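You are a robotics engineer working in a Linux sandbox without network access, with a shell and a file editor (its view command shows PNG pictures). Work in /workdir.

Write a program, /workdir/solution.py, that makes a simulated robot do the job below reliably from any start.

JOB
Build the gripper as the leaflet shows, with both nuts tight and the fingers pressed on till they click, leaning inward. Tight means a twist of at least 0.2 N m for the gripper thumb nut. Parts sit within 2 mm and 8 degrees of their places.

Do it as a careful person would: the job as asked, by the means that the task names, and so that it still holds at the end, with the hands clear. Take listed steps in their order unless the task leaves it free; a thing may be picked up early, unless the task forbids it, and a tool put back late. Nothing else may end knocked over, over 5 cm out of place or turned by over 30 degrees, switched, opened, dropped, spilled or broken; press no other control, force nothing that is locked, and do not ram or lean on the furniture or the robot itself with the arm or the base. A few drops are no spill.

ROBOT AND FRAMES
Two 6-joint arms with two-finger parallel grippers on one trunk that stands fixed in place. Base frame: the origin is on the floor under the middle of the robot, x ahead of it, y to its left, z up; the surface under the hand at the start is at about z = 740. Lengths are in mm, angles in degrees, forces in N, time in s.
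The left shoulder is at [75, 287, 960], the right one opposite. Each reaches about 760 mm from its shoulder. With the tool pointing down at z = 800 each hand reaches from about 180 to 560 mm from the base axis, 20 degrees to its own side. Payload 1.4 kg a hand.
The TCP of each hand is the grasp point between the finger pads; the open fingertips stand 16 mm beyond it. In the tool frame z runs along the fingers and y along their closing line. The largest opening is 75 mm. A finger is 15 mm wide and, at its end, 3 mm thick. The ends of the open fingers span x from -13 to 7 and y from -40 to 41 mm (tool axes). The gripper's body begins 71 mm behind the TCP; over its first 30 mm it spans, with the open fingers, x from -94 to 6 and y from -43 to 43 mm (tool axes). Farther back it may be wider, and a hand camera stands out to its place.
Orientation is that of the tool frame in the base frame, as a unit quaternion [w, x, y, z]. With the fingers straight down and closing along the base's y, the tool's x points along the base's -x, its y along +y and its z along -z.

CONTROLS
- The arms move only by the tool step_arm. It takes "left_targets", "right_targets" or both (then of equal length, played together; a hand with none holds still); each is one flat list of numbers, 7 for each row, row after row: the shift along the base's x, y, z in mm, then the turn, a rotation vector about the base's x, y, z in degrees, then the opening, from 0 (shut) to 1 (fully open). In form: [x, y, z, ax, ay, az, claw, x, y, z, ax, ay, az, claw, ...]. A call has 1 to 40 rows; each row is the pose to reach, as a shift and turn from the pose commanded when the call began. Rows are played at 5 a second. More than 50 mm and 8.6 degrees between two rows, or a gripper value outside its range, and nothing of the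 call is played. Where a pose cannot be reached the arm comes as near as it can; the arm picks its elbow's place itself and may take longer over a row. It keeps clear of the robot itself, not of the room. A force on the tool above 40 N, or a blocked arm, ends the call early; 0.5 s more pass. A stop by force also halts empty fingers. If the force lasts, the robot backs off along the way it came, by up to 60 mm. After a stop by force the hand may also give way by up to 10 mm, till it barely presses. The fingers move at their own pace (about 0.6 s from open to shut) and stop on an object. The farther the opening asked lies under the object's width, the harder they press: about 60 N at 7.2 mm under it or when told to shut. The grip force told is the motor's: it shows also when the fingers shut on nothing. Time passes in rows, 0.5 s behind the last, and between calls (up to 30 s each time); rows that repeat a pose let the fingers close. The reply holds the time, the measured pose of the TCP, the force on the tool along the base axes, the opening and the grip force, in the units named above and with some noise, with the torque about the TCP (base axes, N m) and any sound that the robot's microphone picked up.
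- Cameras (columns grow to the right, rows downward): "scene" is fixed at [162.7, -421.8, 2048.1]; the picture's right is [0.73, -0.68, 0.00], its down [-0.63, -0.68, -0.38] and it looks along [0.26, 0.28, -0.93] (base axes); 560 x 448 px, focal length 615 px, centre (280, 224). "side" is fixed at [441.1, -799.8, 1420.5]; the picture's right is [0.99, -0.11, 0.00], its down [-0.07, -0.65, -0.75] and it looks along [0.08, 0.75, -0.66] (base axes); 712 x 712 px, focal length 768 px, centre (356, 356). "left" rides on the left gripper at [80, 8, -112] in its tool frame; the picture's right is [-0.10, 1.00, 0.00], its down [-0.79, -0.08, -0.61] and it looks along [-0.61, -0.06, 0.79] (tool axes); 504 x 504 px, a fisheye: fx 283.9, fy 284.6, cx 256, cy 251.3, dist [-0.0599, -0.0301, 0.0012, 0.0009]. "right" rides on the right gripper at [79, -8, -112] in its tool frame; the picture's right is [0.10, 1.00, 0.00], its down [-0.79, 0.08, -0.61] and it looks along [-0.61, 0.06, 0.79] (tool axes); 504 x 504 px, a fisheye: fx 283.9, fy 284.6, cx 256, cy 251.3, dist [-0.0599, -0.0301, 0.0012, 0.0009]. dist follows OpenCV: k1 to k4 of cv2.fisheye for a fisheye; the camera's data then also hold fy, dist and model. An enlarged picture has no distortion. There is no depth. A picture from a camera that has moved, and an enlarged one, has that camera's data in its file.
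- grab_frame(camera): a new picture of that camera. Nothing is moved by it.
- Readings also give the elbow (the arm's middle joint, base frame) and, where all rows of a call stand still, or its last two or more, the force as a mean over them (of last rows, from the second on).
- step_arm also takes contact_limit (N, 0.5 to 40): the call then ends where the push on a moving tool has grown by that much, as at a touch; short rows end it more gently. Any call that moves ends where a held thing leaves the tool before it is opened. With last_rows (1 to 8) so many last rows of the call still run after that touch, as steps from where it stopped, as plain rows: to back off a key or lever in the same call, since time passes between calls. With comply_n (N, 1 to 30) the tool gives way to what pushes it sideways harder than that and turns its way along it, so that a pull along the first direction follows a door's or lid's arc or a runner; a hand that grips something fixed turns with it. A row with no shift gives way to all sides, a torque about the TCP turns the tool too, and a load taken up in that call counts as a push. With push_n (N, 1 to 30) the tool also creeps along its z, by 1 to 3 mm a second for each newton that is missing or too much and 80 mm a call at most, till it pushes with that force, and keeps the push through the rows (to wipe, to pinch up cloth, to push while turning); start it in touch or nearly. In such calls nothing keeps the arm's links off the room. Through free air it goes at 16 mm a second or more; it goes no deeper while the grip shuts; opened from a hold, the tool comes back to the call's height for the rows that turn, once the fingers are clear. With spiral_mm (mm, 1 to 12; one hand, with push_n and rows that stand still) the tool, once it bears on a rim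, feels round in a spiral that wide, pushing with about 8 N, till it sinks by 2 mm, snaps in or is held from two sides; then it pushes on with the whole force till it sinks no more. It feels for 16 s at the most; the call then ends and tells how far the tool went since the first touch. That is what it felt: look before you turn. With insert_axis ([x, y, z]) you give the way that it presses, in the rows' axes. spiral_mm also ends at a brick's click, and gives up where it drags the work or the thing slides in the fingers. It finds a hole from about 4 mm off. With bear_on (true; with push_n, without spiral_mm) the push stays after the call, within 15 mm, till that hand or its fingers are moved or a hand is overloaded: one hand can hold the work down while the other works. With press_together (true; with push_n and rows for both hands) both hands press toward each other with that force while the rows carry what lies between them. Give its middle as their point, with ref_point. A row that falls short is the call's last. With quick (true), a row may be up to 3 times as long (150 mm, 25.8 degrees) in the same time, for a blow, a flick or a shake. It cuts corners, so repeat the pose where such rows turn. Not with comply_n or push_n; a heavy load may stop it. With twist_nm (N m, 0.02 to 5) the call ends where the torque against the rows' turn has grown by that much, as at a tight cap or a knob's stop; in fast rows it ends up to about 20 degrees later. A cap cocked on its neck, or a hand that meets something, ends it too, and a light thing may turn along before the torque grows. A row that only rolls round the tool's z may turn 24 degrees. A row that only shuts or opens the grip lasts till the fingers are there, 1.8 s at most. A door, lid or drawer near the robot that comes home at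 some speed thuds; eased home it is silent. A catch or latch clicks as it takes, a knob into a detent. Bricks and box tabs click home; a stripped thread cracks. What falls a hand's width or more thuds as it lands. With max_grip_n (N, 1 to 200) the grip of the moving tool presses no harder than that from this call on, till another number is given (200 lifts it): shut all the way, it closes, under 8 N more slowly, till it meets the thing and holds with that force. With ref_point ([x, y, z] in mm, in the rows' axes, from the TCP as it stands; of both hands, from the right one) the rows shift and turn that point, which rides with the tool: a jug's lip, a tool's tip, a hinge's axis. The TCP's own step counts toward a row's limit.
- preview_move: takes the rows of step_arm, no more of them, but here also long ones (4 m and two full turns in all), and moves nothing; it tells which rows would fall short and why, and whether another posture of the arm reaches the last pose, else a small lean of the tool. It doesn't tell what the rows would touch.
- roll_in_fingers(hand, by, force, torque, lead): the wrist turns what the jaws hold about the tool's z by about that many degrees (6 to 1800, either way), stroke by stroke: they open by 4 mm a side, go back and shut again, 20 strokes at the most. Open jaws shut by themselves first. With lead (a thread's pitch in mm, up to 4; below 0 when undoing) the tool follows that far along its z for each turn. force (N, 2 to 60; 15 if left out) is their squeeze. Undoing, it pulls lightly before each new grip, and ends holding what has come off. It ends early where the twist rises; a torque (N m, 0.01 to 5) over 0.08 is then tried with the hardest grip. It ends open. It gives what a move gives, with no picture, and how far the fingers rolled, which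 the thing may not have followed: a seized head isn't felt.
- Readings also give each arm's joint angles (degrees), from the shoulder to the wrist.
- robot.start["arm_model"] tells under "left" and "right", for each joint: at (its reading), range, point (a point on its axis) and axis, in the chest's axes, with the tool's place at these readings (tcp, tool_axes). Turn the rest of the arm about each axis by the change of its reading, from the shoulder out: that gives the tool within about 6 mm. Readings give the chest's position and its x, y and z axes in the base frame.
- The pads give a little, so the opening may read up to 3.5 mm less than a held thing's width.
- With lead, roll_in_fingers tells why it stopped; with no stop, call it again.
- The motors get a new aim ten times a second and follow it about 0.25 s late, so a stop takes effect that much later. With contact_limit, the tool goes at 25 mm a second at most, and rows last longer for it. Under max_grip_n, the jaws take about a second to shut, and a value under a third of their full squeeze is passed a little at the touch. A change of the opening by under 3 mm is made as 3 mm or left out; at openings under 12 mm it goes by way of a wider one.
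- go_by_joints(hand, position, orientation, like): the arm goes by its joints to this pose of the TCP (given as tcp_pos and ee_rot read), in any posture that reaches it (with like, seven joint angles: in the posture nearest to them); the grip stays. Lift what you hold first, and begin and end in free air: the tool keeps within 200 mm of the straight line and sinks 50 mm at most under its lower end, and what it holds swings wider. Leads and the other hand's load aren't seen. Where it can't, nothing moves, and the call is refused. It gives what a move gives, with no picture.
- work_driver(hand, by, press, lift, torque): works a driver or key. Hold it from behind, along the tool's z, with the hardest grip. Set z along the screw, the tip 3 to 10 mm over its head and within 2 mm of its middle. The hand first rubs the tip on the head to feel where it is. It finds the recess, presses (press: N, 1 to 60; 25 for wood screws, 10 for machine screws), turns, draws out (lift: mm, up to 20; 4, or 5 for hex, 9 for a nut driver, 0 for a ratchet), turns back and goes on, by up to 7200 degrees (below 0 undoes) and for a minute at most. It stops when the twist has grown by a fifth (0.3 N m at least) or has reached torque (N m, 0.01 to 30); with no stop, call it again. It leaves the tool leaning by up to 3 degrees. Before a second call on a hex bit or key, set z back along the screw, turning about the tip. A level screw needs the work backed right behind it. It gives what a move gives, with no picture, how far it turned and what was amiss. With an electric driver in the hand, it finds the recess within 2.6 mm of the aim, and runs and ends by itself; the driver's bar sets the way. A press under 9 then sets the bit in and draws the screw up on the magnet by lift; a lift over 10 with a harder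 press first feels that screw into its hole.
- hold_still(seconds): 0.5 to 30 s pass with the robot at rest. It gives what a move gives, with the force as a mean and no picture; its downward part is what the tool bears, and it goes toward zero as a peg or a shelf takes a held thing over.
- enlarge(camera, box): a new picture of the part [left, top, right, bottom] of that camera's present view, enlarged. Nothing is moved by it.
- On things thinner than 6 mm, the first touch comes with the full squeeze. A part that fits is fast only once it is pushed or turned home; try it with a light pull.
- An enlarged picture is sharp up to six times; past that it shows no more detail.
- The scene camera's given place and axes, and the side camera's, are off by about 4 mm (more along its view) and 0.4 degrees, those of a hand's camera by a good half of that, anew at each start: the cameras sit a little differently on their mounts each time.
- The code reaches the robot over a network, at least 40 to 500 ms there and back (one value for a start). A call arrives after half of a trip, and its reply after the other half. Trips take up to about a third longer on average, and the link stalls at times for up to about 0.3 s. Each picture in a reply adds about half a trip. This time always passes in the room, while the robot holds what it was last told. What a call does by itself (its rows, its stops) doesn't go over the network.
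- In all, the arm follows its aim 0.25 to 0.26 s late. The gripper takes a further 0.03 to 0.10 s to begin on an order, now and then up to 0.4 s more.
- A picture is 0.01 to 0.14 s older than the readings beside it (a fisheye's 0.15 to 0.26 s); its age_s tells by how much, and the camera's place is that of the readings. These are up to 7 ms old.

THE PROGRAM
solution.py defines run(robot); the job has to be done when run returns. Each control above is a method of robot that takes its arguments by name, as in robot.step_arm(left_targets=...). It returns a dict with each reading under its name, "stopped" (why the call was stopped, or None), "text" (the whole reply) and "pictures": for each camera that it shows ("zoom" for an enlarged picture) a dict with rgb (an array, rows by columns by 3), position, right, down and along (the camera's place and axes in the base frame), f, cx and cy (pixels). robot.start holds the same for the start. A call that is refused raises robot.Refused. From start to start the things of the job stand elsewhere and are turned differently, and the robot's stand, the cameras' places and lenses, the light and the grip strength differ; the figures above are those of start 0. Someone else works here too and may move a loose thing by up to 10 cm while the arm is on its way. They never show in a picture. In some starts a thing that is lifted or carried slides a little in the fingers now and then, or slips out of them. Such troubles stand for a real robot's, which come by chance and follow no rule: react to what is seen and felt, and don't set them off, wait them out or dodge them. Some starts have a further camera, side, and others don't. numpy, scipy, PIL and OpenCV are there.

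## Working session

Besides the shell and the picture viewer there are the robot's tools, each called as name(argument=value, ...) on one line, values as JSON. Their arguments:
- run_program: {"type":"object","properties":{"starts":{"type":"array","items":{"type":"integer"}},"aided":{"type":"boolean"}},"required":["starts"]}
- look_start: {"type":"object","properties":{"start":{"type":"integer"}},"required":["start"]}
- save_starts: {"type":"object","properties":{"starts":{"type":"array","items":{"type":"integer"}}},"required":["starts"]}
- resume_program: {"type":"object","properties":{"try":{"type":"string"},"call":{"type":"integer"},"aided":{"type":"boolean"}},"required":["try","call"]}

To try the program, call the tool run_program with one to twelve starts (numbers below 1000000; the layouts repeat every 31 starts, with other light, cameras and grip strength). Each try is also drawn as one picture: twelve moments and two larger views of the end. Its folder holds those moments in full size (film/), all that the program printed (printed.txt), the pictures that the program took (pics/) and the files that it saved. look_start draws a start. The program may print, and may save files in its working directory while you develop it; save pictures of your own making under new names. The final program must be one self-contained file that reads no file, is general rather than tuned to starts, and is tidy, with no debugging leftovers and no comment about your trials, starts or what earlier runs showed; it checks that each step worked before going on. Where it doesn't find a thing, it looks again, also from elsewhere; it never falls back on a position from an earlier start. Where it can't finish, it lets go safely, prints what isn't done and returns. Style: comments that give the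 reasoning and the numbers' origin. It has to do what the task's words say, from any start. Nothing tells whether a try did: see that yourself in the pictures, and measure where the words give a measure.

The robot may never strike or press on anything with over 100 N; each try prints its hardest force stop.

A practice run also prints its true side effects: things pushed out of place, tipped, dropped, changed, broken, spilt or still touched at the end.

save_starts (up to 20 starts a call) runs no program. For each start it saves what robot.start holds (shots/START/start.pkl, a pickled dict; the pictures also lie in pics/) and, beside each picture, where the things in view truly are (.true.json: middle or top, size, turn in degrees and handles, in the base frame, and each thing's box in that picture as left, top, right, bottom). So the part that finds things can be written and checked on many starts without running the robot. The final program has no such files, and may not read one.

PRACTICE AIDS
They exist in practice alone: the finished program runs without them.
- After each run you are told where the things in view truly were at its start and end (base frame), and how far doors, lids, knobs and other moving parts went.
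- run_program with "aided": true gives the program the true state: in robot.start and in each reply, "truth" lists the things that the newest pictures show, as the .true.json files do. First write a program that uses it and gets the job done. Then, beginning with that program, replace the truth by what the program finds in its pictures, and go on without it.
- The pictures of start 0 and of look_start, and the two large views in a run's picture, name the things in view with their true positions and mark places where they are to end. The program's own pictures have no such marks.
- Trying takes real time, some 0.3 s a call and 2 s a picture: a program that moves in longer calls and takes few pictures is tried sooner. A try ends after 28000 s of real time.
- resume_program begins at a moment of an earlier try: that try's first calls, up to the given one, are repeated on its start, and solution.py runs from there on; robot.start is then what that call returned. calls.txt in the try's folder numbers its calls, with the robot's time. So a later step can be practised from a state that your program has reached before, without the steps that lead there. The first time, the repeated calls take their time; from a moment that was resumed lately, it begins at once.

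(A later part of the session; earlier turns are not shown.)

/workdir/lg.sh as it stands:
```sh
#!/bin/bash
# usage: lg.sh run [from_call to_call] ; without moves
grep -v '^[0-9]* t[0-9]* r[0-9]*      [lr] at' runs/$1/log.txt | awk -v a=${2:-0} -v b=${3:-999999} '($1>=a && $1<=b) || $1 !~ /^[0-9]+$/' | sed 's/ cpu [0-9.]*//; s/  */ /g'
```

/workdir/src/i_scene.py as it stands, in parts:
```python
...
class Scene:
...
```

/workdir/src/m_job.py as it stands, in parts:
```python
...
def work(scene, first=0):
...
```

```bash
cd /workdir; cat src/l_find.py
```

```text
from k_skill import *
# ---------------------------------------------------------------------------------------------
# Finding things anew: by their colours and outlines in a view of the table from above, and then
# by their edges
# ---------------------------------------------------------------------------------------------
MAT_COLOUR = np.array([-0.41, 0.12, -0.31])      # red, blue and brightness, as TopView.paint has them
PAINTS = {"body": "light", "servo": "dark", "spacer": "brass", "frame": "blue", "pinion": "brass",
          "slider": "light", "cover": "dark", "nut": "brass", "finger": "light", "tip": "orange"}


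class TopView:
    """Pictures of one camera, thrown onto the table's plane. Rows run along x, columns along y."""

    def __init__(self, camera, pictures, low, high, pitch, farthest=np.inf):
        self.eye, self.low, self.pitch = camera[:3, 3], np.array(low, float), pitch
        cells = np.stack(np.meshgrid(*(np.arange(n) for n in (high - self.low) / pitch), indexing="ij"), -1)
        self.points = self.point(cells)
        self.rgb, self.seen = np.zeros(self.points.shape, np.float32), np.zeros(cells.shape[:2], bool)
        ahead = apply(inv(camera), self.points)
        for picture in pictures:
            pixels = picture.project(ahead)
            shown = picture.shows(pixels, 2) & (ahead[..., 2] > 20) & (np.linalg.norm(ahead, axis=-1) < farthest)
            smooth = cv2.GaussianBlur(picture.rgb.astype(np.float32), (0, 0), 0.7)
            self.rgb[shown] = cv2.remap(smooth, pixels.astype(np.float32), None, cv2.INTER_LINEAR)[shown]
            self.seen |= shown
        # The mat is green; all else here is grey or has at least as much red as green, or is blue.
        r, g, b = np.moveaxis(self.rgb + 1, -1, 0)
        self.is_mat = self.seen & (g - r > 0.08 * (r + g + b)) & (b < 1.3 * g)

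    def point(self, cell):
        flat = self.low + self.pitch * np.asarray(cell, float)
        return np.concatenate([flat, np.full(flat.shape[:-1] + (1,), MAT_Z + TRAY_FLOOR)], -1)

    def cells(self, points):
        """Where points of the room show."""
        flat = self.eye[:2] + (points[:, :2] - self.eye[:2]) * (
            (self.eye[2] - MAT_Z - TRAY_FLOOR) / (self.eye[2] - points[:, 2:]))
        return (flat - self.low) / self.pitch

    def outline(self, parts, first=(0, 0), size=None):
        """For each cell of the view, or of a window in it, which of some (shape, pose) covers it:
        the uppermost, counted from 1."""
        covered = np.zeros(self.seen.shape if size is None else size, np.uint8)
        solids = [(number, apply(place, solid.corners))
                  for number, (shape, place) in enumerate(parts, 1) for solid in shape.solids]
        for number, corners in sorted(solids, key=lambda solid: solid[1][:, 2].max()):
            cells = np.round(16 * (self.cells(corners) - first)[:, ::-1]).astype(np.int32)
            cv2.fillConvexPoly(covered, cv2.convexHull(cells), number, shift=4)
        return covered

    def blank(self, cells, colours):
        """Takes these colours out of some cells and out of their next neighbours."""
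        self.paints[(cv2.dilate(np.uint8(cells), np.ones((5, 5))) > 0) & np.isin(self.paints, colours)] = ""

    def paint(self, trays):
        """Sorts the cells by colour. Colours are taken as logarithms and against the trays' beige,
        which takes out the light and the camera's cast; the limits lie between the clusters that
        the parts form in enlarged pictures."""
        r, g, b = np.moveaxis(np.log(self.rgb + 8), -1, 0)
        colours = np.stack([r - g, b - g, (r + g + b) / 3], -1)
        in_tray = self.seen & (self.outline([(tray.shape, tray.pose) for tray in trays]) > 0)
        colours -= np.median(colours[self.is_mat], 0) - MAT_COLOUR
        is_beige = in_tray & (np.abs(colours[..., :2]).max(-1) < 0.06)
        if is_beige.sum() > 2000:
            colours[..., :2] -= np.median(colours[is_beige], 0)[:2]
        red, blue, bright = np.moveaxis(colours, -1, 0)
        is_mat = (red < -0.22) & (blue < 0.3)
        greyness = blue + 0.3 * red      # nil for beige, for the mat and for blends of the two
        # The light falls off across the table; shadows are left out of the reckoning of that.
        is_plain = is_lit = self.seen & (is_mat | is_beige & (greyness < 0.02))
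        plain = bright - MAT_COLOUR[2] * is_mat
        for _ in range(3):
            total, share = (cv2.blur(np.float32(v * is_lit), (201, 201)) for v in (plain, 1))
            light = total / np.maximum(share, 0.01)
            is_lit = is_plain & (plain > light - 0.05)
        bright = bright - light
        rules = {"blue": blue > 0.3,
                 "mat": is_mat,
                 "brass": (blue < -0.2) & (red < -0.55 * blue),
                 "orange": (blue < -0.2) & (red < -1.8 * blue),
                 "dark": (red > 0.15) | (bright < -0.5) & (greyness > 0.03),
                 "light": (greyness > 0.035) | (bright > 0.12) & (greyness > 0.015) | ~in_tray}
        self.paints = np.select([~self.seen, *rules.values()], ["", *rules], "beige")


def guess_trays(onlooker, picture):
    """The two places where a tray's outline is best filled with something else and ringed by mat."""
    view = TopView(onlooker.camera.pose, [picture], (250, -800), (850, 800), 4.0)
    other = (view.seen * (1 - 2.0 * view.is_mat)).astype(np.float32)
    offsets = np.stack(np.meshgrid(*[np.arange(-38, 39) * view.pitch] * 2, indexing="ij"), -1)
    yaws, scores = np.arange(-99, -80, 3.0), []
    for yaw in yaws:
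        outside = (np.abs(offsets @ rot(Z * yaw)[:2, :2]) - SHAPES["tray"].half[:2]).max(-1)
        pattern = np.where(np.abs(outside) < 14, -np.sign(outside), 0.2 * (outside < 0))
        scores.append(cv2.filter2D(other, -1, pattern.astype(np.float32), borderType=cv2.BORDER_CONSTANT))
    # The trays stand on the mat between the robot's stand and the leaflet.
    scores, places = np.array(scores) - 1e4 * (np.abs(view.points[..., 0] - 500) > 130), []
    for _ in range(2):
        k, *cell = np.unravel_index(scores.argmax(), scores.shape)
        places.append(level(*view.point(cell)[:2], MAT_Z, yaws[k]))
        scores[:, np.linalg.norm(view.points - view.point(cell), axis=-1) < 400] = -1e5
    return sorted(places, key=lambda place: -place[1, 3])



def colours_of(scene, thing):
    return [PAINTS[t.name] for t in (thing, *scene.children(thing))]


def ground(scene, view, cell, name):
    """The point under a part whose middle shows in that cell: on the table, or on what is built."""
    far = view.point(cell)
    way = (view.eye - far) / (view.eye - far)[2]
    if not scene.body.is_lost:
        points = far + np.arange(90, 10, -0.5)[:, None] * way - 8 * Z
        hits = np.any([shape.contains(apply(inv(place), points))
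                       for shape, place in scene.shapes_of(scene.body, scene.body.pose)], 0)
        if hits.any():
            return points[hits.argmax()]
    return far + way * (scene.floor(far + 8 * way, name) - far[2])


def outline_matches(scene, view, thing, patch):
    """The ways in which the thing may lie in a patch of cells, as (score, pose). The score is near
    1 where its outline is filled with its colour, has none of that round it and covers the patch."""
    cells = np.argwhere(patch)
    middle = ground(scene, view, cells.mean(0), thing.name)
    reach = int(2 * thing.shape.radius / view.pitch) + 30
    first, last = cells.min(0) - reach, cells.max(0) + reach + 1
    paints, patch = (np.pad(a, reach)[first[0] + reach:last[0] + reach, first[1] + reach:last[1] + reach]
                     for a in (view.paints, patch))
    own = np.isin(paints, colours_of(scene, thing))
    # A slider's shaded sides look like the tray.
    filling = own - 0.6 * (paints == "mat") - (0.1 if thing.name == "slider" else 0.6) * (paints == "beige")
    found = []
    for rest in thing.kind.rests[:1 if thing is scene.body else None]:
        period = 360 / sum((rest @ alike @ inv(rest))[2, 2] > 0.99 for alike in thing.kind.alike)
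        ring = []
        for yaw in np.arange(0, period, min(200 / thing.shape.radius, 7.5) if period > 20 else period):
            place = level(*middle, yaw) @ rest
            parts = scene.shapes_of(thing, place)
            spread = view.cells(np.vstack([apply(at, shape.corners) for shape, at in parts]))
            corner, size = np.floor(spread.min(0)).astype(int) - 5, np.ptp(spread, axis=0).astype(int) + 12
            inside = np.float32(view.outline(parts, corner, np.minimum(size, last - first)) > 0)
            if not 0.3 * inside.sum() < len(cells) < 5 * inside.sum():
                continue
            around = cv2.dilate(inside, np.ones((9, 9))) - cv2.dilate(inside, np.ones((3, 3)))
            filled, spilled, covered = (cv2.matchTemplate(np.float32(values), pattern, cv2.TM_CCORR)
                                        for values, pattern in ((filling, inside), (own, around), (patch, inside)))
            scores = 0.6 * (filled - 0.7 * spilled) / inside.sum() + 0.4 * covered / len(cells)
            best = np.unravel_index(scores.argmax(), scores.shape)
            # The nearer a part is to the eye, the less it has to move for a cell.
            nearness = (view.eye - apply(place, thing.shape.middle))[2] / (view.eye[2] - MAT_Z - TRAY_FLOOR)
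            ring.append((scores.max(), shifted(place, np.r_[first + best - corner, 0] * view.pitch * nearness)))
        peaks = [match for k, match in enumerate(ring)
                 if match[0] >= max(ring[k - 1][0], ring[(k + 1) % len(ring)][0], 0.4)]
        found += sorted(peaks, key=lambda match: -match[0])[:int(np.ceil(period / 70))]
    return found


def examine(scene, viewer, view, things, patch):
    """What a patch may be. Tells an enlarged picture of it, and for some names (merit, pose)."""
    matches = [(score, thing, place) for thing in things
               for score, place in outline_matches(scene, view, thing, patch)]
    if not matches:
        return None, {}
    matches.sort(key=lambda match: -match[0])
    top, thing, place = matches[0]
    middle, radius = apply(place, thing.shape.middle), thing.shape.radius
    picture = viewer.zoom(middle + (radius + 12) * np.vstack([np.eye(3), -np.eye(3)]))
    merits = {}
    for score, thing, place in matches[:16]:
        if score > top - 0.25 and norm(apply(place, thing.shape.middle) - middle) < radius:
            axes = carried(pose(turn=place[:3, :3].T))
            doubt = axes @ doubts(2, 2, 0.3, 0.3, 0.3, 200 / thing.shape.radius) @ axes.T
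            fit = locate([picture], inv(viewer.camera.pose) @ place, scene.shapes_of(thing, np.eye(4)),
                         [], doubt, thing.shape.middle)
            note("    hyp", thing.name, score, fit.quality, fit.count, place[:3, 3], place[2, :3], yaw_of(place))
            # Where it is hard to tell, a part is taken to stand upright, as nearly all come.
            merit = fit.quality + 0.5 * score + 0.05 * (place[2, 2] > 0.99)
            if fit.quality > 0.4 and merit > merits.get(thing.name, (0.8,))[0]:
                merits[thing.name] = merit, viewer.camera.pose @ fit.where
    return picture, merits


def search(scene, viewer, view):
    """Looks for the lost parts among the patches of colour that no known thing accounts for."""
    if view.is_mat.sum() < 2000:
        return
    view.paint(scene.trays)
    known = [thing for thing in scene.things if not (thing.parent is scene.body and scene.body.is_lost)]
    expected = np.array([""] + [PAINTS[thing.name] for thing in known])[
        view.outline([(thing.shape, thing.pose) for thing in known])]
    for colour in set(PAINTS.values()):
        view.blank(expected == colour, [colour])
    lost, sites = scene.lost, []
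    for colour in dict.fromkeys(PAINTS[thing.name] for thing in lost):
        things = {thing.name: thing for thing in lost if PAINTS[thing.name] == colour}
        colours = [c for thing in things.values() for c in colours_of(scene, thing)]
        tried = np.zeros(view.seen.shape, bool)
        for _ in range(25):
            left = cv2.medianBlur(np.uint8(np.isin(view.paints, colours) & ~tried), 3)
            left = cv2.morphologyEx(left, cv2.MORPH_OPEN, np.ones((3, 3)))
            count, labels, stats, _ = cv2.connectedComponentsWithStats(left)
            areas = stats[1:, cv2.CC_STAT_AREA] * view.pitch ** 2
            if count < 2 or areas.max() < 70:      # a third of what a spacer covers
                break
            patch = labels == areas.argmax() + 1
            note("  patch", colour, areas.max(), view.point(np.argwhere(patch).mean(0)))
            picture, merits = examine(scene, viewer, view, things.values(), patch)
            if merits:
                sites.append((picture, merits))
                name = max(merits, key=lambda name: merits[name][0])
                view.blank(view.outline(scene.shapes_of(things[name], merits[name][1])), ["light", "dark", *colours])
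            else:
                tried |= patch
    worth = np.array([[merits.get(thing.name, (0,))[0] for _, merits in sites] for thing in lost])
    for row, column in zip(*linear_sum_assignment(worth, maximize=True)) if sites else ():
        if worth[row, column]:
            thing, (picture, merits) = lost[row], sites[column]
            place = merits[thing.name][1]
            foot = apply(place, thing.shape.corners)[:, 2].min()
            is_raised = foot > MAT_Z + 16
            floor = foot if is_raised else scene.floor(apply(place, thing.shape.middle), thing.name)
            thing.lay(resting(thing, place, floor), 15, 4)
            thing.blur(is_raised * thing.in_own_axes(doubts(0, 0, 2, 4, 4, 0), place[:3, 3]))
            if not scene.measure(viewer.camera, [picture], thing, scene.children(thing)):
                thing.lose()
            note("FOUND", thing.name, worth[row, column], thing.pose[:3, 3], thing.pose[2, :3], yaw_of(thing.pose))


def table_of(scene):
    """The corners of the part of the mat on which things may lie."""
    middle = np.mean([tray.pose[1, 3] for tray in scene.trays])
    return np.array([200, middle - 560]), np.array([690, middle + 560])


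def search_from_hand(scene, arm):
    view = TopView(arm.camera.pose, [arm.shoot()], *table_of(scene), 1.0, farthest=520)
    search(scene, arm, view)


def viewpoint(arm, point, height, unlike=None):
    """The easiest upright tool pose over a point, turned well away from another pose if so asked."""
    tools = np.array([within_reach(arm, level(*point[:2], height, yaw) @ pose(turn=rot(Y * 180)))
                      for yaw in range(0, 360, 15)])
    costs = arm.strain(tools) + np.linalg.norm(tools[:, :2, 3] - point[:2], axis=1) / 10
    costs += 2 * (tools[:, :3, 0] @ (arm.pose if unlike is None else -unlike)[:3, 0] * -1)
    return tools[costs.argmin()] if np.isfinite(costs.min()) else None


def find_trays(scene):
    for onlooker in scene.onlookers:
        if any(tray.is_lost for tray in scene.trays):
            for tray, place in zip(scene.trays, guess_trays(onlooker, onlooker.shoot())):
                if tray.is_lost:
                    tray.lay(place, 15, 3)
                    picture = onlooker.zoom(corners_of(tray, 20))
                    tray.is_lost = not scene.measure(onlooker.camera, [picture], tray, least=0.35)


def survey(scene):
    """Checks that all loose things lie where they are thought to, and looks for those that don't."""
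    for arm in scene.arms:
        park(scene, arm)
    first = scene.onlookers[0]
    for thing in scene.trays + scene.children(None):
        if not thing.is_lost and not scene.measure(first.camera, [first.zoom(corners_of(thing, 25))], thing,
                                                   scene.children(thing), thing.sliding(4, 6), LEAST_QUALITY):
            thing.lose()
    find_trays(scene)
    low, high = table_of(scene)
    points = np.array(list(product(*map(np.linspace, low, high, (25, 55)), [MAT_Z])))
    for onlooker in scene.onlookers:
        if scene.lost:
            search(scene, onlooker, TopView(onlooker.camera.pose, onlooker.tiles(points), low, high, 1.0))


def search_with_hands(scene):
    """From over the place where a lost part was last, and then from over all the table."""
    low, high = table_of(scene)
    last = [thing.pose[:2, 3] for thing in scene.lost if thing.pose[2, 3] > 0]
    for point in last + list(product((500, 300), np.linspace(low[1] + 200, high[1] - 200, 5))):
        arm = scene.arms[int(point[1] < 0)]
        tool = viewpoint(arm, np.array(point), 930)
        if scene.lost and tool is not None:
            park(scene, arm.other)
            travel(scene, arm, tool, MOST_OPENING)
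            search_from_hand(scene, arm)
```

```bash
cd /workdir; cat > solution.py <<'E'
import sys; sys.path.insert(0,'/workdir')
from dev import *
@guarded
def run(robot):
    work(Scene(robot))
E
python -c "import solution"; ls runs | tail -30; for r in runs/02[12]*; do echo $r; tail -2 $r/printed.txt; done; free -m; df -h . | tail -1; du -sh runs
```

```text
011_start0
012_start0
013_start0
014_start0
015_start0
015_start11
015_start5
016_start0
017_start0
018_start0
019_start0
020_start0
020_start11
020_start5
021_start5
022_start5
023_start0
023_start11
023_start5
023_start8
024_start1
024_start107
024_start150
024_start2
024_start215
024_start23
024_start267
024_start306
024_start34
024_start68
runs/021_start5
calls 13 real 3 cpu 1
runs/022_start5
calls 1206 real 143 cpu 9
               total        used        free      shared  buff/cache   available
Mem:            3984         381        3348          13         483        3603
Swap:              0           0           0
/dev/vda        252G  3.1G   79G   4% /
1.5G	runs
```

run_program(starts=[992,993,994,995])

```text
start 992: the program ran to its end; ended at 2337 s after 1898 calls; force stops 0; side effects: none; picture: runs/025_start992/film.png
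truly, at the start (base frame, mm): gripper body middle [520.0, -96.0, 784.0], turned -83.0 degrees; servo motor middle [548.0, 89.0, 770.0], turned -91.0 degrees; guide frame middle [623.0, 152.0, 752.0], turned -91.0 degrees; brass pinion middle [530.0, 170.0, 749.0], turned 75.0 degrees; slotted cover middle [622.0, -345.0, 755.0], turned -90.0 degrees; brass spacer middle [551.0, 234.0, 750.0], turned -91.0 degrees; toothed slider middle [484.0, 177.0, 759.0], turned -91.0 degrees; rubber fingertip middle [474.0, -381.0, 757.0], turned -96.0 degrees; brass spacer middle [483.0, 236.0, 750.0], turned -91.0 degrees; toothed slider middle [482.0, 89.0, 759.0], turned -91.0 degrees; rubber fingertip middle [542.0, -350.0, 757.0], turned 145.0 degrees; gripper thumb nut middle [519.0, -390.0, 751.0], turned 5.0 degrees; gripper finger middle [545.0, -277.0, 772.0], turned -90.0 degrees; gripper thumb nut middle [531.0, -434.0, 751.0], turned 12.0 degrees; gripper finger middle [480.0, -266.0, 754.0], turned 22.0 degrees; gripper finger tray middle [550.0, -345.0, 746.0], turned -90.0 degrees
truly, at the end (base frame, mm): gripper body middle [330.0, -19.0, 784.0], turned 62.0 degrees; servo motor middle [325.0, -28.0, 782.0], turned 62.0 degrees; guide frame middle [330.0, -19.0, 801.0], turned -118.0 degrees; brass pinion middle [330.0, -19.0, 803.0], turned 16.0 degrees; slotted cover middle [330.0, -19.0, 812.0], turned -118.0 degrees; brass spacer middle [361.0, 39.0, 786.0], turned 43.0 degrees; toothed slider middle [326.0, -12.0, 814.0], turned 62.0 degrees; rubber fingertip middle [474.0, -381.0, 757.0], turned -96.0 degrees; brass spacer middle [299.0, -77.0, 786.0], turned -138.0 degrees; toothed slider middle [334.0, -26.0, 814.0], turned -118.0 degrees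; rubber fingertip middle [542.0, -350.0, 757.0], turned 145.0 degrees; gripper thumb nut middle [360.0, 39.0, 822.0], turned 59.0 degrees; gripper finger middle [545.0, -278.0, 772.0], turned -90.0 degrees; gripper thumb nut middle [299.0, -78.0, 822.0], turned 48.0 degrees; gripper finger middle [480.0, -266.0, 754.0], turned 22.0 degrees; gripper drive tray middle [555.0, 154.0, 746.0], turned -91.0 degrees
the servo doesn't go in
the cover doesn't go in
neither hand can take the body
neither hand can take the body
neither hand can take the body
neither hand can take the body
neither hand can take the body
neither hand can take the body
Not done: finger 1, finger 2, tip 1, tip 2, centring the sliders
calls 1898 real 3803 cpu 132

start 993: the program ran to its end; ended at 2342 s after 2019 calls; force stops 0; side effects: none; picture: runs/025_start993/film.png
truly, at the start (base frame, mm): gripper body middle [468.0, -120.0, 784.0], turned -74.0 degrees; servo motor middle [545.0, 80.0, 770.0], turned -90.0 degrees; guide frame middle [618.0, 145.0, 752.0], turned -90.0 degrees; brass pinion middle [546.0, 130.0, 749.0], turned -90.0 degrees; slotted cover middle [622.0, -345.0, 755.0], turned -90.0 degrees; brass spacer middle [545.0, 225.0, 750.0], turned -90.0 degrees; toothed slider middle [479.0, 166.0, 759.0], turned -90.0 degrees; rubber fingertip middle [540.0, -240.0, 757.0], turned -174.0 degrees; brass spacer middle [477.0, 225.0, 750.0], turned -90.0 degrees; toothed slider middle [479.0, 78.0, 759.0], turned -90.0 degrees; rubber fingertip middle [477.0, -350.0, 757.0], turned -90.0 degrees; gripper thumb nut middle [522.0, -401.0, 751.0], turned 162.0 degrees; gripper finger middle [521.0, -312.0, 754.0], turned -90.0 degrees; gripper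 thumb nut middle [566.0, -410.0, 751.0], turned -100.0 degrees; gripper finger middle [454.0, -290.0, 754.0], turned 167.0 degrees; gripper drive tray middle [550.0, 145.0, 746.0], turned -90.0 degrees
truly, at the end (base frame, mm): gripper body middle [304.0, -17.0, 784.0], turned 67.0 degrees; servo motor middle [300.0, -26.0, 782.0], turned 67.0 degrees; guide frame middle [304.0, -17.0, 801.0], turned -114.0 degrees; brass pinion middle [304.0, -17.0, 803.0], turned 2.0 degrees; slotted cover middle [304.0, -17.0, 812.0], turned 66.0 degrees; brass spacer middle [278.0, -78.0, 786.0], turned -173.0 degrees; toothed slider middle [299.0, -11.0, 814.0], turned 68.0 degrees; rubber fingertip middle [297.0, -33.0, 865.0], turned 68.0 degrees; brass spacer middle [330.0, 43.0, 786.0], turned -131.0 degrees; toothed slider middle [309.0, -23.0, 814.0], turned -113.0 degrees; rubber fingertip middle [311.0, -1.0, 865.0], turned -112.0 degrees; gripper thumb nut middle [330.0, 43.0, 822.0], turned -161.0 degrees; gripper finger middle [295.0, -38.0, 844.0], turned -112.0 degrees; gripper thumb nut middle [278.0, -78.0, 822.0], turned -103.0 degrees; gripper finger middle [313.0, 4.0, 844.0], turned 68.0 degrees; gripper drive tray middle [550.0, 145.0, 746.0], turned -90.0 degrees
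the right arm was stopped: stopped in row 3 (right hand): the arm was blocked (hand on something outside); the commanded pose is now the measured one
the cover isn't where it was
the nut isn't where it was
the nut isn't where it was
the nut isn't where it was
The gripper is built.
calls 2019 real 4069 cpu 121

start 994: the program ran to its end; ended at 2052 s after 2051 calls; force stops 1, the hardest at 40 N; side effects: none; picture: runs/025_start994/film.png
truly, at the start (base frame, mm): gripper body middle [491.0, -91.0, 784.0], turned -16.0 degrees; servo motor middle [545.0, 130.0, 770.0], turned -90.0 degrees; guide frame middle [618.0, 195.0, 752.0], turned -90.0 degrees; brass pinion middle [545.0, 193.0, 749.0], turned -90.0 degrees; slotted cover middle [622.0, -295.0, 755.0], turned -90.0 degrees; brass spacer middle [545.0, 275.0, 750.0], turned -90.0 degrees; toothed slider middle [479.0, 216.0, 759.0], turned -90.0 degrees; rubber fingertip middle [557.0, -276.0, 757.0], turned 93.0 degrees; brass spacer middle [477.0, 275.0, 750.0], turned -90.0 degrees; toothed slider middle [479.0, 128.0, 759.0], turned -90.0 degrees; rubber fingertip middle [510.0, -297.0, 757.0], turned 167.0 degrees; gripper thumb nut middle [545.0, -370.0, 751.0], turned -90.0 degrees; gripper finger middle [468.0, -244.0, 754.0], turned -11.0 degrees; gripper thumb nut middle [500.0, -352.0, 751.0], turned -178.0 degrees; gripper finger middle [510.0, -242.0, 754.0], turned 84.0 degrees; gripper finger tray middle [550.0, -295.0, 746.0], turned -90.0 degrees
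truly, at the end (base frame, mm): gripper body middle [317.0, 2.0, 784.0], turned 88.0 degrees; servo motor middle [316.0, -8.0, 782.0], turned 88.0 degrees; guide frame middle [316.0, 2.0, 801.0], turned 88.0 degrees; brass pinion middle [317.0, 2.0, 803.0], turned -163.0 degrees; slotted cover middle [317.0, 2.0, 812.0], turned 88.0 degrees; brass spacer middle [319.0, 68.0, 786.0], turned 162.0 degrees; toothed slider middle [310.0, 7.0, 814.0], turned 89.0 degrees; rubber fingertip middle [317.0, 21.0, 865.0], turned 89.0 degrees; brass spacer middle [314.0, -63.0, 786.0], turned 158.0 degrees; toothed slider middle [323.0, -3.0, 814.0], turned -92.0 degrees; rubber fingertip middle [316.0, -17.0, 865.0], turned -91.0 degrees; gripper thumb nut middle [314.0, -64.0, 822.0], turned -43.0 degrees; gripper finger middle [317.0, 27.0, 844.0], turned 89.0 degrees; gripper thumb nut middle [319.0, 68.0, 822.0], turned -65.0 degrees; gripper finger middle [316.0, -22.0, 844.0], turned -91.0 degrees; gripper drive tray middle [550.0, 195.0, 746.0], turned -90.0 degrees
the left arm was stopped: stopped in row 5 (left hand): the arm was blocked; the commanded pose is now the measured one
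  (the left arm doesn't reach there)
the left arm was stopped: stopped in row 1 (left hand): the force on the tool passed its limit at 40 N (the readings are from after the stop); the commanded pose is now the measured one
something is in the right hand's way
the tip doesn't go in
The gripper is built.
calls 2051 real 3812 cpu 113

start 995: the program ran to its end; ended at 2910 s after 2797 calls; force stops 0; side effects: none; picture: runs/025_start995/film.png
truly, at the start (base frame, mm): gripper body middle [478.0, -120.0, 784.0], turned 19.0 degrees; servo motor middle [553.0, 89.0, 770.0], turned -89.0 degrees; guide frame middle [625.0, 154.0, 752.0], turned -89.0 degrees; brass pinion middle [564.0, 178.0, 749.0], turned -2.0 degrees; slotted cover middle [633.0, -339.0, 755.0], turned -86.0 degrees; brass spacer middle [551.0, 234.0, 750.0], turned -89.0 degrees; toothed slider middle [509.0, 161.0, 759.0], turned -87.0 degrees; rubber fingertip middle [516.0, -380.0, 757.0], turned -151.0 degrees; brass spacer middle [483.0, 233.0, 750.0], turned -89.0 degrees; toothed slider middle [499.0, 95.0, 759.0], turned 4.0 degrees; rubber fingertip middle [494.0, -295.0, 757.0], turned -172.0 degrees; gripper thumb nut middle [561.0, -419.0, 751.0], turned -86.0 degrees; gripper finger middle [525.0, -268.0, 754.0], turned -46.0 degrees; gripper thumb nut middle [494.0, -424.0, 751.0], turned -86.0 degrees; gripper finger middle [456.0, -269.0, 754.0], turned -19.0 degrees; gripper drive tray middle [557.0, 154.0, 746.0], turned -89.0 degrees
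truly, at the end (base frame, mm): gripper body middle [328.0, -2.0, 784.0], turned 83.0 degrees; servo motor middle [327.0, -12.0, 782.0], turned 82.0 degrees; guide frame middle [329.0, -2.0, 801.0], turned -97.0 degrees; brass pinion middle [328.0, -2.0, 803.0], turned -94.0 degrees; slotted cover middle [328.0, -2.0, 812.0], turned -98.0 degrees; brass spacer middle [337.0, 63.0, 786.0], turned 179.0 degrees; toothed slider middle [322.0, 2.0, 814.0], turned 83.0 degrees; rubber fingertip middle [516.0, -380.0, 757.0], turned -151.0 degrees; brass spacer middle [320.0, -68.0, 786.0], turned -128.0 degrees; toothed slider middle [335.0, -6.0, 814.0], turned -98.0 degrees; rubber fingertip middle [492.0, -299.0, 757.0], turned -177.0 degrees; gripper thumb nut middle [320.0, -68.0, 822.0], turned -68.0 degrees; gripper finger middle [340.0, -185.0, 750.0], turned -1.0 degrees; gripper thumb nut middle [337.0, 63.0, 822.0], turned 7.0 degrees; gripper finger middle [456.0, -269.0, 754.0], turned -19.0 degrees; gripper drive tray middle [557.0, 154.0, 746.0], turned -89.0 degrees
the spacer isn't seen in the jaws
the jaws didn't get down beside the cover
the jaws didn't get down beside the cover
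the jaws didn't get down beside the cover
something is in the right hand's way
the finger doesn't come to lie as planned
it slipped out of the fingers
the finger doesn't come to lie as planned
the finger doesn't come to lie as planned
the finger doesn't come to lie as planned
Not done: finger 1, finger 2, tip 1, tip 2, centring the sliders
calls 2797 real 4105 cpu 141
```

```bash
cd /workdir; for s in 992 993 994 995; do echo == $s; grep -E "CHECKPOINT [0-9]+ step|TROUBLE|STOP|EXC|PLAN" runs/025_start$s/log.txt | cut -c1-150; done
```

```text
== 992
0 t0 r0 CHECKPOINT 0 step 0 finding the parts
44 t63 r93 CHECKPOINT 44 step 1 servo 1
44 t63 r94 PLAN body right cost 0.00 width 58.00 goal 0 tilt 0.02 0.00
108 t140 r190 PLAN servo left cost 5.39 width 20.00 goal 0 tilt 0.01 0.02
415 t497 r705 TROUBLE the servo doesn't go in
471 t550 r795 PLAN servo left cost 1.54 width 20.00 goal 0 tilt 0.01 0.23
555 t650 r929 CHECKPOINT 555 step 2 spacer 1
555 t650 r930 PLAN spacer left cost 1.79 width 16.00 goal 9 tilt 0.00 0.20
637 t748 r1086 CHECKPOINT 637 step 3 spacer 2
637 t748 r1087 PLAN spacer left cost 1.78 width 16.00 goal 18 tilt 0.01 0.14
716 t839 r1225 CHECKPOINT 716 step 4 frame 1
716 t839 r1228 PLAN frame left cost 18.79 width 6.60 goal None tilt 7.01 7.00
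760 t902 r1323 PLAN frame left cost 0.01 width 58.00 goal 1 tilt 0.01 0.04
846 t1003 r1511 CHECKPOINT 846 step 5 pinion 1
846 t1003 r1512 PLAN pinion left cost 0.30 width 26.50 goal 4 tilt 0.00 0.09
911 t1078 r1632 CHECKPOINT 911 step 6 slider 1
911 t1078 r1633 PLAN slider left cost 1.25 width 12.00 goal 0 tilt 0.02 0.05
977 t1157 r1764 CHECKPOINT 977 step 7 slider 2
977 t1157 r1765 PLAN slider left cost 0.03 width 12.00 goal 0 tilt 0.03 0.14
1054 t1240 r1923 CHECKPOINT 1054 step 8 cover 1
1054 t1240 r1925 PLAN cover right cost 11.23 width 58.00 goal 0 tilt 7.01 6.84
1285 t1521 r2583 TROUBLE the cover doesn't go in
1326 t1568 r2631 PLAN cover right cost 1.03 width 58.00 goal 0 tilt 0.01 0.70
1405 t1664 r2766 CHECKPOINT 1405 step 9 nut 1
1405 t1664 r2767 PLAN nut right cost 0.06 width 25.30 goal 0 tilt 0.01 0.32
1581 t1933 r3229   STOP stopped in row 12 (right hand): the torque grew by the amount asked; the commanded pose is now the measured one
1607 t1961 r3277 CHECKPOINT 1607 step 10 nut 2
1607 t1961 r3277 PLAN nut right cost 0.04 width 25.30 goal 0 tilt 0.01 0.21
1762 t2207 r3631   STOP stopped in row 18 (right hand): the torque grew by the amount asked; the commanded pose is now the measured one
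1785 t2233 r3665 CHECKPOINT 1785 step 11 finger 1
1785 t2233 r3669 TROUBLE neither hand can take the body
1803 t2258 r3698 TROUBLE neither hand can take the body
1822 t2258 r3720 TROUBLE neither hand can take the body
1841 t2258 r3741 TROUBLE neither hand can take the body
1860 t2258 r3763 TROUBLE neither hand can take the body
1879 t2258 r3785 TROUBLE neither hand can take the body
== 993
0 t0 r0 CHECKPOINT 0 step 0 finding the parts
42 t58 r89 CHECKPOINT 42 step 1 servo 1
42 t58 r90 PLAN body right cost 0.00 width 58.00 goal 0 tilt 0.01 0.00
96 t120 r167 PLAN servo left cost 5.78 width 20.00 goal 0 tilt 10.00 10.01
185 t218 r289 CHECKPOINT 185 step 2 spacer 1
185 t218 r290 PLAN spacer left cost 1.75 width 16.00 goal 17 tilt 0.01 0.01
265 t298 r397 CHECKPOINT 265 step 3 spacer 2
265 t298 r398 PLAN spacer left cost 1.75 width 16.00 goal 19 tilt 0.01 0.02
343 t378 r509 CHECKPOINT 343 step 4 frame 1
343 t378 r513 PLAN frame left cost 19.13 width 6.60 goal None tilt 12.20 12.19
400 t448 r607 PLAN frame left cost 0.01 width 58.00 goal 1 tilt 0.01 0.04
496 t554 r789 CHECKPOINT 496 step 5 pinion 1
496 t554 r790 PLAN pinion left cost 1.09 width 26.50 goal 11 tilt 0.00 0.52
569 t629 r938 CHECKPOINT 569 step 6 slider 1
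569 t629 r938 PLAN slider left cost 0.06 width 12.00 goal 0 tilt 0.02 0.31
668 t739 r1144 CHECKPOINT 668 step 7 slider 2
668 t739 r1144 PLAN slider left cost 0.05 width 12.00 goal 0 tilt 0.02 0.16
732 t806 r1260 CHECKPOINT 732 step 8 cover 1
732 t806 r1265 PLAN cover right cost 30.81 width 21.50 goal None tilt 10.00 10.00
742 t832 r1292   STOP stopped in row 3 (right hand): the arm was blocked (hand on something outside); the commanded pose is now the measured one
742 t832 r1292 TROUBLE the right arm was stopped: stopped in row 3 (right hand): the arm was blocked (hand on something outside); the commanded pose i
772 t848 r1338 PLAN cover right cost 27.53 width 21.50 goal None tilt 7.00 7.00
774 t869 r1347 TROUBLE the cover isn't where it was
795 t888 r1381 PLAN cover right cost 28.03 width 21.50 goal None tilt 10.02 10.00
840 t948 r1465 PLAN cover right cost 0.94 width 58.00 goal 0 tilt 0.01 0.18
909 t1020 r1617 CHECKPOINT 909 step 9 nut 1
909 t1020 r1617 PLAN nut right cost 0.03 width 25.30 goal 3 tilt 0.01 0.15
918 t1034 r1632 TROUBLE the nut isn't where it was
937 t1050 r1659 PLAN nut right cost 3.04 width 25.30 goal 3 tilt 0.01 0.19
1092 t1284 r2183   STOP stopped in row 8 (right hand): the torque grew by the amount asked; the commanded pose is now the measured one
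1126 t1316 r2277 CHECKPOINT 1126 step 10 nut 2
1126 t1316 r2277 PLAN nut right cost 4.41 width 25.30 goal 3 tilt 0.01 0.25
1132 t1326 r2290 TROUBLE the nut isn't where it was
1159 t1345 r2327 PLAN nut right cost 3.59 width 25.30 goal 0 tilt 0.00 0.33
1166 t1362 r2336 TROUBLE the nut isn't where it was
1184 t1380 r2360 PLAN nut right cost 2.28 width 25.30 goal 4 tilt 0.01 0.44
1344 t1621 r2738   STOP stopped in row 15 (right hand): the torque grew by the amount asked; the commanded pose is now the measured one
1367 t1644 r2774 CHECKPOINT 1367 step 11 finger 1
1367 t1644 r2776 PLAN finger right cost 21.56 width 6.00 goal None tilt 29.97 60.00
1421 t1706 r2828 PLAN finger right cost 0.68 width 20.00 goal 0 tilt 0.01 0.39
1496 t1781 r2954 CHECKPOINT 1496 step 12 finger 2
1496 t1781 r2955 PLAN finger right cost 20.07 width 6.00 goal None tilt 39.98 50.00
1548 t1839 r3021 PLAN finger right cost 0.07 width 20.00 goal 0 tilt 0.02 0.37
1649 t1945 r3222 CHECKPOINT 1649 step 13 tip 1
1649 t1945 r3223 PLAN tip right cost 1.76 width 21.00 goal 0 tilt 0.03 0.63
1905 t2212 r3858 CHECKPOINT 1905 step 14 tip 2
1905 t2212 r3859 PLAN tip right cost 4.61 width 13.00 goal 0 tilt 0.03 0.11
1996 t2305 r4039 CHECKPOINT 1996 step 15 centring the sliders
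2018 t2333 r4065 CHECKPOINT 2018 step 16 parking the hands
== 994
0 t0 r0 CHECKPOINT 0 step 0 finding the parts
2 t2 r3   STOP stopped in row 5 (left hand): the arm was blocked; the commanded pose is now the measured one
2 t2 r3 TROUBLE the left arm was stopped: stopped in row 5 (left hand): the arm was blocked; the commanded pose is now the measured one
11 t13 r13 TROUBLE2 the left arm doesn't reach there
61 t70 r109 CHECKPOINT 61 step 1 servo 1
61 t70 r110 PLAN body right cost 1.47 width 58.00 goal 0 tilt 0.03 0.00
122 t125 r180 PLAN servo left cost 1.85 width 20.00 goal 0 tilt 0.00 0.02
207 t207 r284 CHECKPOINT 207 step 2 spacer 1
207 t207 r285 PLAN spacer left cost 1.76 width 16.00 goal 14 tilt 0.00 0.05
291 t282 r391 CHECKPOINT 291 step 3 spacer 2
291 t282 r391 PLAN spacer left cost 1.76 width 16.00 goal 11 tilt 0.00 0.03
368 t350 r495 CHECKPOINT 368 step 4 frame 1
368 t350 r496 PLAN frame left cost 10.81 width 58.00 goal 1 tilt 10.76 10.84
390 t375 r523   STOP stopped in row 1 (left hand): the force on the tool passed its limit at 40 N (the readings are from after the stop); the commande
390 t375 r523 TROUBLE the left arm was stopped: stopped in row 1 (left hand): the force on the tool passed its limit at 40 N (the readings are from af
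411 t388 r546 PLAN frame left cost 9.08 width 58.00 goal 1 tilt 10.74 10.83
488 t459 r645 CHECKPOINT 488 step 5 pinion 1
488 t459 r645 PLAN pinion left cost 0.02 width 26.50 goal 3 tilt 0.01 0.09
554 t519 r735 CHECKPOINT 554 step 6 slider 1
554 t519 r736 PLAN slider left cost 0.01 width 12.00 goal 0 tilt 0.02 0.07
629 t588 r878 CHECKPOINT 629 step 7 slider 2
629 t588 r878 PLAN slider left cost 0.11 width 12.00 goal 0 tilt 0.02 0.57
714 t661 r1034 CHECKPOINT 714 step 8 cover 1
714 t661 r1037 PLAN cover right cost 25.53 width 21.50 goal None tilt 7.04 7.00
757 t715 r1105 PLAN cover right cost 0.97 width 58.00 goal 0 tilt 0.02 0.35
831 t780 r1252 CHECKPOINT 831 step 9 nut 1
831 t780 r1252 PLAN nut right cost 0.08 width 25.30 goal 0 tilt 0.01 0.43
1005 t1009 r1822   STOP stopped in row 15 (right hand): the torque grew by the amount asked; the commanded pose is now the measured one
1028 t1030 r1869 CHECKPOINT 1028 step 10 nut 2
1028 t1030 r1869 PLAN nut right cost 0.06 width 25.30 goal 0 tilt 0.01 0.29
1189 t1246 r2366   STOP stopped in row 16 (right hand): the torque grew by the amount asked; the commanded pose is now the measured one
1213 t1267 r2402 CHECKPOINT 1213 step 11 finger 1
1213 t1267 r2404 PLAN finger right cost 20.09 width 6.00 goal None tilt 39.99 50.00
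1244 t1302 r2453 TROUBLE something is in the right hand's way
1270 t1328 r2510 PLAN finger right cost 20.08 width 6.00 goal None tilt 30.01 60.00
1324 t1381 r2559 PLAN finger right cost 0.08 width 20.00 goal 0 tilt 0.01 0.44
1407 t1453 r2685 CHECKPOINT 1407 step 12 finger 2
1407 t1453 r2686 PLAN finger right cost 36.47 width 18.00 goal None tilt 10.02 10.00
1453 t1497 r2734 PLAN finger right cost 20.13 width 6.00 goal None tilt 30.00 60.00
1507 t1549 r2783 PLAN finger right cost 0.13 width 20.00 goal 0 tilt 0.01 0.69
1584 t1617 r2894 CHECKPOINT 1584 step 13 tip 1
1584 t1617 r2894 PLAN tip right cost 0.58 width 21.00 goal 0 tilt 0.02 0.32
1662 t1688 r3050 CHECKPOINT 1662 step 14 tip 2
1662 t1688 r3050 PLAN tip right cost 0.02 width 21.00 goal 1 tilt 0.07 0.09
1885 t1893 r3573 TROUBLE the tip doesn't go in
1924 t1934 r3617 PLAN tip left cost 2.57 width 21.00 goal 0 tilt 10.00 9.93
2022 t2019 r3786 CHECKPOINT 2022 step 15 centring the sliders
2050 t2046 r3809 CHECKPOINT 2050 step 16 parking the hands
== 995
0 t0 r0 CHECKPOINT 0 step 0 finding the parts
42 t56 r90 CHECKPOINT 42 step 1 servo 1
42 t56 r91 PLAN body right cost 0.00 width 58.00 goal 0 tilt 0.03 0.00
107 t121 r171 PLAN servo left cost 5.92 width 20.00 goal 0 tilt 10.00 10.01
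197 t214 r292 CHECKPOINT 197 step 2 spacer 1
197 t214 r293 PLAN spacer left cost 1.76 width 16.00 goal 17 tilt 0.00 0.03
285 t301 r422 CHECKPOINT 285 step 3 spacer 2
285 t301 r423 PLAN spacer left cost 1.76 width 16.00 goal 18 tilt 0.00 0.04
361 t374 r526 TROUBLE the spacer isn't seen in the jaws
414 t419 r594 PLAN spacer left cost 1.78 width 16.00 goal 19 tilt 0.01 0.17
492 t497 r689 CHECKPOINT 492 step 4 frame 1
492 t497 r693 PLAN frame left cost 19.16 width 6.60 goal None tilt 12.19 12.19
541 t557 r770 PLAN frame left cost 0.03 width 58.00 goal 1 tilt 0.01 0.18
622 t638 r919 CHECKPOINT 622 step 5 pinion 1
622 t638 r920 PLAN pinion left cost 1.48 width 26.50 goal 4 tilt 0.00 0.15
685 t704 r1036 CHECKPOINT 685 step 6 slider 1
685 t704 r1037 PLAN slider left cost 1.10 width 12.00 goal 0 tilt 0.02 0.07
775 t798 r1208 CHECKPOINT 775 step 7 slider 2
775 t798 r1208 PLAN slider left cost 2.56 width 12.00 goal 0 tilt 9.99 9.89
938 t961 r1501 CHECKPOINT 938 step 8 cover 1
938 t961 r1504 PLAN cover right cost 27.75 width 21.50 goal None tilt 7.02 7.00
980 t1016 r1571 PLAN cover right cost 0.97 width 58.00 goal 0 tilt 0.02 0.32
998 t1032 r1592 TROUBLE the jaws didn't get down beside the cover
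1020 t1051 r1626 PLAN cover right cost 0.96 width 58.00 goal 0 tilt 0.01 0.26
1044 t1078 r1655 TROUBLE the jaws didn't get down beside the cover
1066 t1097 r1687 PLAN cover right cost 0.95 width 58.00 goal 0 tilt 0.01 0.21
1087 t1122 r1711 TROUBLE the jaws didn't get down beside the cover
1109 t1140 r1745 PLAN cover right cost 0.94 width 58.00 goal 0 tilt 0.00 0.18
1187 t1221 r1903 CHECKPOINT 1187 step 9 nut 1
1187 t1221 r1903 PLAN nut right cost 0.07 width 25.30 goal 1 tilt 0.02 0.38
1350 t1457 r2404   STOP stopped in row 16 (right hand): the torque grew by the amount asked; the commanded pose is now the measured one
1377 t1484 r2451 CHECKPOINT 1377 step 10 nut 2
1377 t1484 r2451 PLAN nut right cost 0.11 width 25.30 goal 0 tilt 0.02 0.36
1530 t1713 r2798   STOP stopped in row 16 (right hand): the torque grew by the amount asked; the commanded pose is now the measured one
1558 t1740 r2849 CHECKPOINT 1558 step 11 finger 1
1558 t1740 r2851 PLAN finger right cost 34.98 width 6.00 goal None tilt 29.99 50.00
1595 t1783 r2912 TROUBLE something is in the right hand's way
1623 t1813 r2987 PLAN finger right cost 35.10 width 18.00 goal None tilt 0.03 0.00
1668 t1860 r3041 PLAN finger right cost 35.10 width 18.00 goal None tilt 0.00 0.00
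1713 t1902 r3082 PLAN finger right cost 35.10 width 18.00 goal None tilt 0.01 0.00
1757 t1942 r3127 PLAN finger right cost 35.10 width 18.00 goal None tilt 0.00 0.00
1802 t1983 r3170 PLAN finger right cost 35.10 width 18.00 goal None tilt 0.00 0.00
1847 t2024 r3214 TROUBLE the finger doesn't come to lie as planned
1861 t2035 r3228 PLAN finger right cost 35.08 width 18.00 goal None tilt 0.01 0.00
1906 t2081 r3277 PLAN finger right cost 35.08 width 18.00 goal None tilt 0.01 0.00
1954 t2126 r3326 PLAN finger right cost 35.08 width 18.00 goal None tilt 0.00 0.00
2000 t2168 r3365 PLAN finger right cost 35.08 width 18.00 goal None tilt 0.01 0.00
2026 t2192 r3387   STOP stopped in row 1 (right hand): the held thing left the tool; the commanded pose is now the measured one
2026 t2192 r3387 TROUBLE it slipped out of the fingers
2045 t2209 r3406 PLAN finger right cost 35.07 width 18.00 goal None tilt 0.01 0.00
2092 t2257 r3453 PLAN finger right cost 35.07 width 18.00 goal None tilt 0.00 0.00
2140 t2302 r3499 PLAN finger right cost 35.07 width 18.00 goal None tilt 0.00 0.00
2185 t2342 r3537 PLAN finger right cost 35.07 width 18.00 goal None tilt 0.01 0.00
2232 t2385 r3584 PLAN finger right cost 35.07 width 18.00 goal None tilt 0.00 0.00
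2284 t2433 r3625 TROUBLE the finger doesn't come to lie as planned
2298 t2444 r3638 PLAN finger right cost 35.06 width 18.00 goal None tilt 0.01 0.00
2345 t2492 r3680 PLAN finger right cost 35.06 width 18.00 goal None tilt 0.00 0.00
2390 t2533 r3719 PLAN finger right cost 35.06 width 18.00 goal None tilt 0.01 0.00
2437 t2576 r3763 PLAN finger right cost 35.06 width 18.00 goal None tilt 0.00 0.00
2484 t2619 r3803 PLAN finger right cost 35.06 width 18.00 goal None tilt 0.01 0.00
2530 t2661 r3845 TROUBLE the finger doesn't come to lie as planned
2544 t2673 r3858 PLAN finger right cost 35.06 width 18.00 goal None tilt 0.00 0.00
2589 t2719 r3911 PLAN finger right cost 35.06 width 18.00 goal None tilt 0.01 0.00
2639 t2764 r3969 PLAN finger right cost 35.06 width 18.00 goal None tilt 0.01 0.00
2686 t2806 r4011 PLAN finger right cost 35.06 width 18.00 goal None tilt 0.00 0.00
2736 t2852 r4055 PLAN finger right cost 35.06 width 18.00 goal None tilt 0.00 0.00
2783 t2896 r4094 TROUBLE the finger doesn't come to lie as planned
```

```bash
cd /workdir; ./lg.sh 025_start992 108 260 | cut -c1-170 | head -90
```

```text
108 t140 r190 m27 body +0 q 0.78 n 317 d [1.03 1.18 3.41 0.53 0.52 -0.05] sd [0.14 0.17 0.38] sw -0.3%
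108 t140 r190 PLAN servo left cost 5.39 width 20.00 goal 0 tilt 0.01 0.02
111 t153 r200 m28 servo +0 q 0.82 n 171 d [-2.09 -1.40 -0.31 0.00 0.37 0.20] sd [0.13 0.22 0.49] sw -0.1%
119 t161 r209 m29 servo +0 q 0.83 n 187 d [0.37 -0.21 0.41 -0.02 -0.04 0.02] sd [0.12 0.19 0.33] sw -0.1%
124 t166 r214 m30 servo +0 q 0.82 n 187 d [-0.32 0.09 -0.05 0.03 0.03 0.01] sd [0.12 0.18 0.26] sw -0.1%
138 t182 r234 m31 servo +0 held q 0.80 n 134 d [-0.08 -0.30 -0.38 -0.10 -0.31 0.14] sd [0.11 0.20 0.29] sw 0.5%
138 t182 r234 CHECKPOINT 138 held servo
141 t192 r248 m32 body +0 q 0.81 n 306 d [2.01 -4.62 3.94 -0.74 0.24 -0.25] sd [0.24 0.22 0.53] sw -0.4%
142 t192 r249 m33 servo +0 held q 0.75 n 138 d [0.06 -0.03 -0.05 0.08 -0.10 0.23] sd [0.09 0.14 0.21] sw 0.6%
156 t207 r270 m34 servo +0 held q 0.75 n 138 d [0.02 -0.00 -0.03 0.08 0.01 0.11] sd [0.07 0.12 0.17] sw 0.7%
156 t207 r270 m35 body +0 q 0.70 n 141 d [-0.62 -0.50 1.52 -0.45 -0.11 0.04] sd [0.12 0.16 0.19] sw -0.5%
165 t216 r282 m36 servo +0 held q 0.75 n 138 d [0.00 0.00 -0.01 0.05 0.01 0.05] sd [0.06 0.10 0.15] sw 0.8%
165 t216 r282 m37 body +0 q 0.70 n 120 d [0.13 -0.33 -0.17 -0.11 -0.02 -0.00] sd [0.11 0.17 0.16] sw -0.5%
184 t235 r309 m38 servo +0 held q 0.69 n 103 d [0.03 0.06 0.07 0.22 -0.18 -0.10] sd [0.07 0.19 0.26] sw 0.8%
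184 t235 r309 m39 body +0 q 0.68 n 110 d [0.03 -1.03 -0.39 -0.18 -0.01 -0.03] sd [0.12 0.19 0.15] sw -0.6%
184 t235 r309 touched servo [0.16 1.09 5.24 0.20 -0.54 0.23]
195 t248 r331 m40 servo +0 held q 0.68 n 101 d [-0.01 -0.04 -0.07 -0.18 0.09 0.08] sd [0.08 0.20 0.27] sw 0.7%
195 t248 r331 m41 body +0 q 0.68 n 109 d [-0.18 0.06 -0.59 -0.06 0.05 0.05] sd [0.12 0.18 0.14] sw -0.7%
195 t248 r331 touched servo [0.18 1.23 5.34 0.28 -0.51 0.16]
205 t260 r348 m42 servo +0 held q 0.67 n 101 d [0.00 -0.04 -0.07 -0.05 0.07 0.14] sd [0.08 0.20 0.27] sw 0.8%
205 t260 r348 m43 body +0 q 0.68 n 108 d [0.43 0.08 -0.20 -0.09 0.01 0.13] sd [0.12 0.18 0.12] sw -0.7%
205 t260 r348 touched servo [0.32 1.03 5.25 0.43 -0.52 0.12]
215 t272 r367 m44 servo +0 held q 0.66 n 102 d [0.01 -0.15 -0.21 -0.20 0.03 0.16] sd [0.08 0.20 0.27] sw 0.8%
215 t272 r367 m45 body +0 q 0.67 n 108 d [0.37 0.04 -0.17 -0.07 0.01 0.09] sd [0.12 0.18 0.12] sw -0.7%
215 t272 r367 touched servo [0.42 0.85 5.11 0.47 -0.65 0.14]
225 t284 r385 m46 servo +0 held q 0.67 n 101 d [0.03 0.00 -0.03 0.05 -0.02 0.15] sd [0.08 0.19 0.27] sw 0.7%
225 t284 r385 m47 body +0 q 0.68 n 107 d [-0.80 0.25 -1.16 0.06 0.08 -0.04] sd [0.12 0.18 0.14] sw -0.8%
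225 t284 r385 touched servo [0.51 0.80 5.39 0.45 -0.83 0.13]
233 t294 r401 m48 body +0 q 0.82 n 345 d [0.16 0.22 0.01 0.05 0.04 -0.07] sd [0.20 0.20 0.36] sw -0.9%
234 t294 r403 m49 servo +0 held q 0.73 n 138 d [0.01 0.09 0.12 -0.01 0.01 -0.01] sd [0.07 0.14 0.20] sw 0.7%
245 t306 r421 m50 servo +0 held q 0.74 n 138 d [-0.01 0.00 -0.02 0.04 0.02 -0.03] sd [0.06 0.12 0.16] sw 0.7%
245 t306 r421 m51 body +0 q 0.71 n 135 d [-0.13 -0.28 0.35 0.02 -0.08 -0.14] sd [0.12 0.14 0.16] sw -0.9%
250 t311 r430 m52 servo +0 held q 0.72 n 138 d [0.00 0.02 0.03 0.04 -0.01 -0.06] sd [0.06 0.10 0.14] sw 0.7%
250 t311 r430 m53 body +0 q 0.69 n 117 d [0.12 -0.22 0.29 -0.09 -0.05 0.02] sd [0.11 0.16 0.15] sw -0.9%
```

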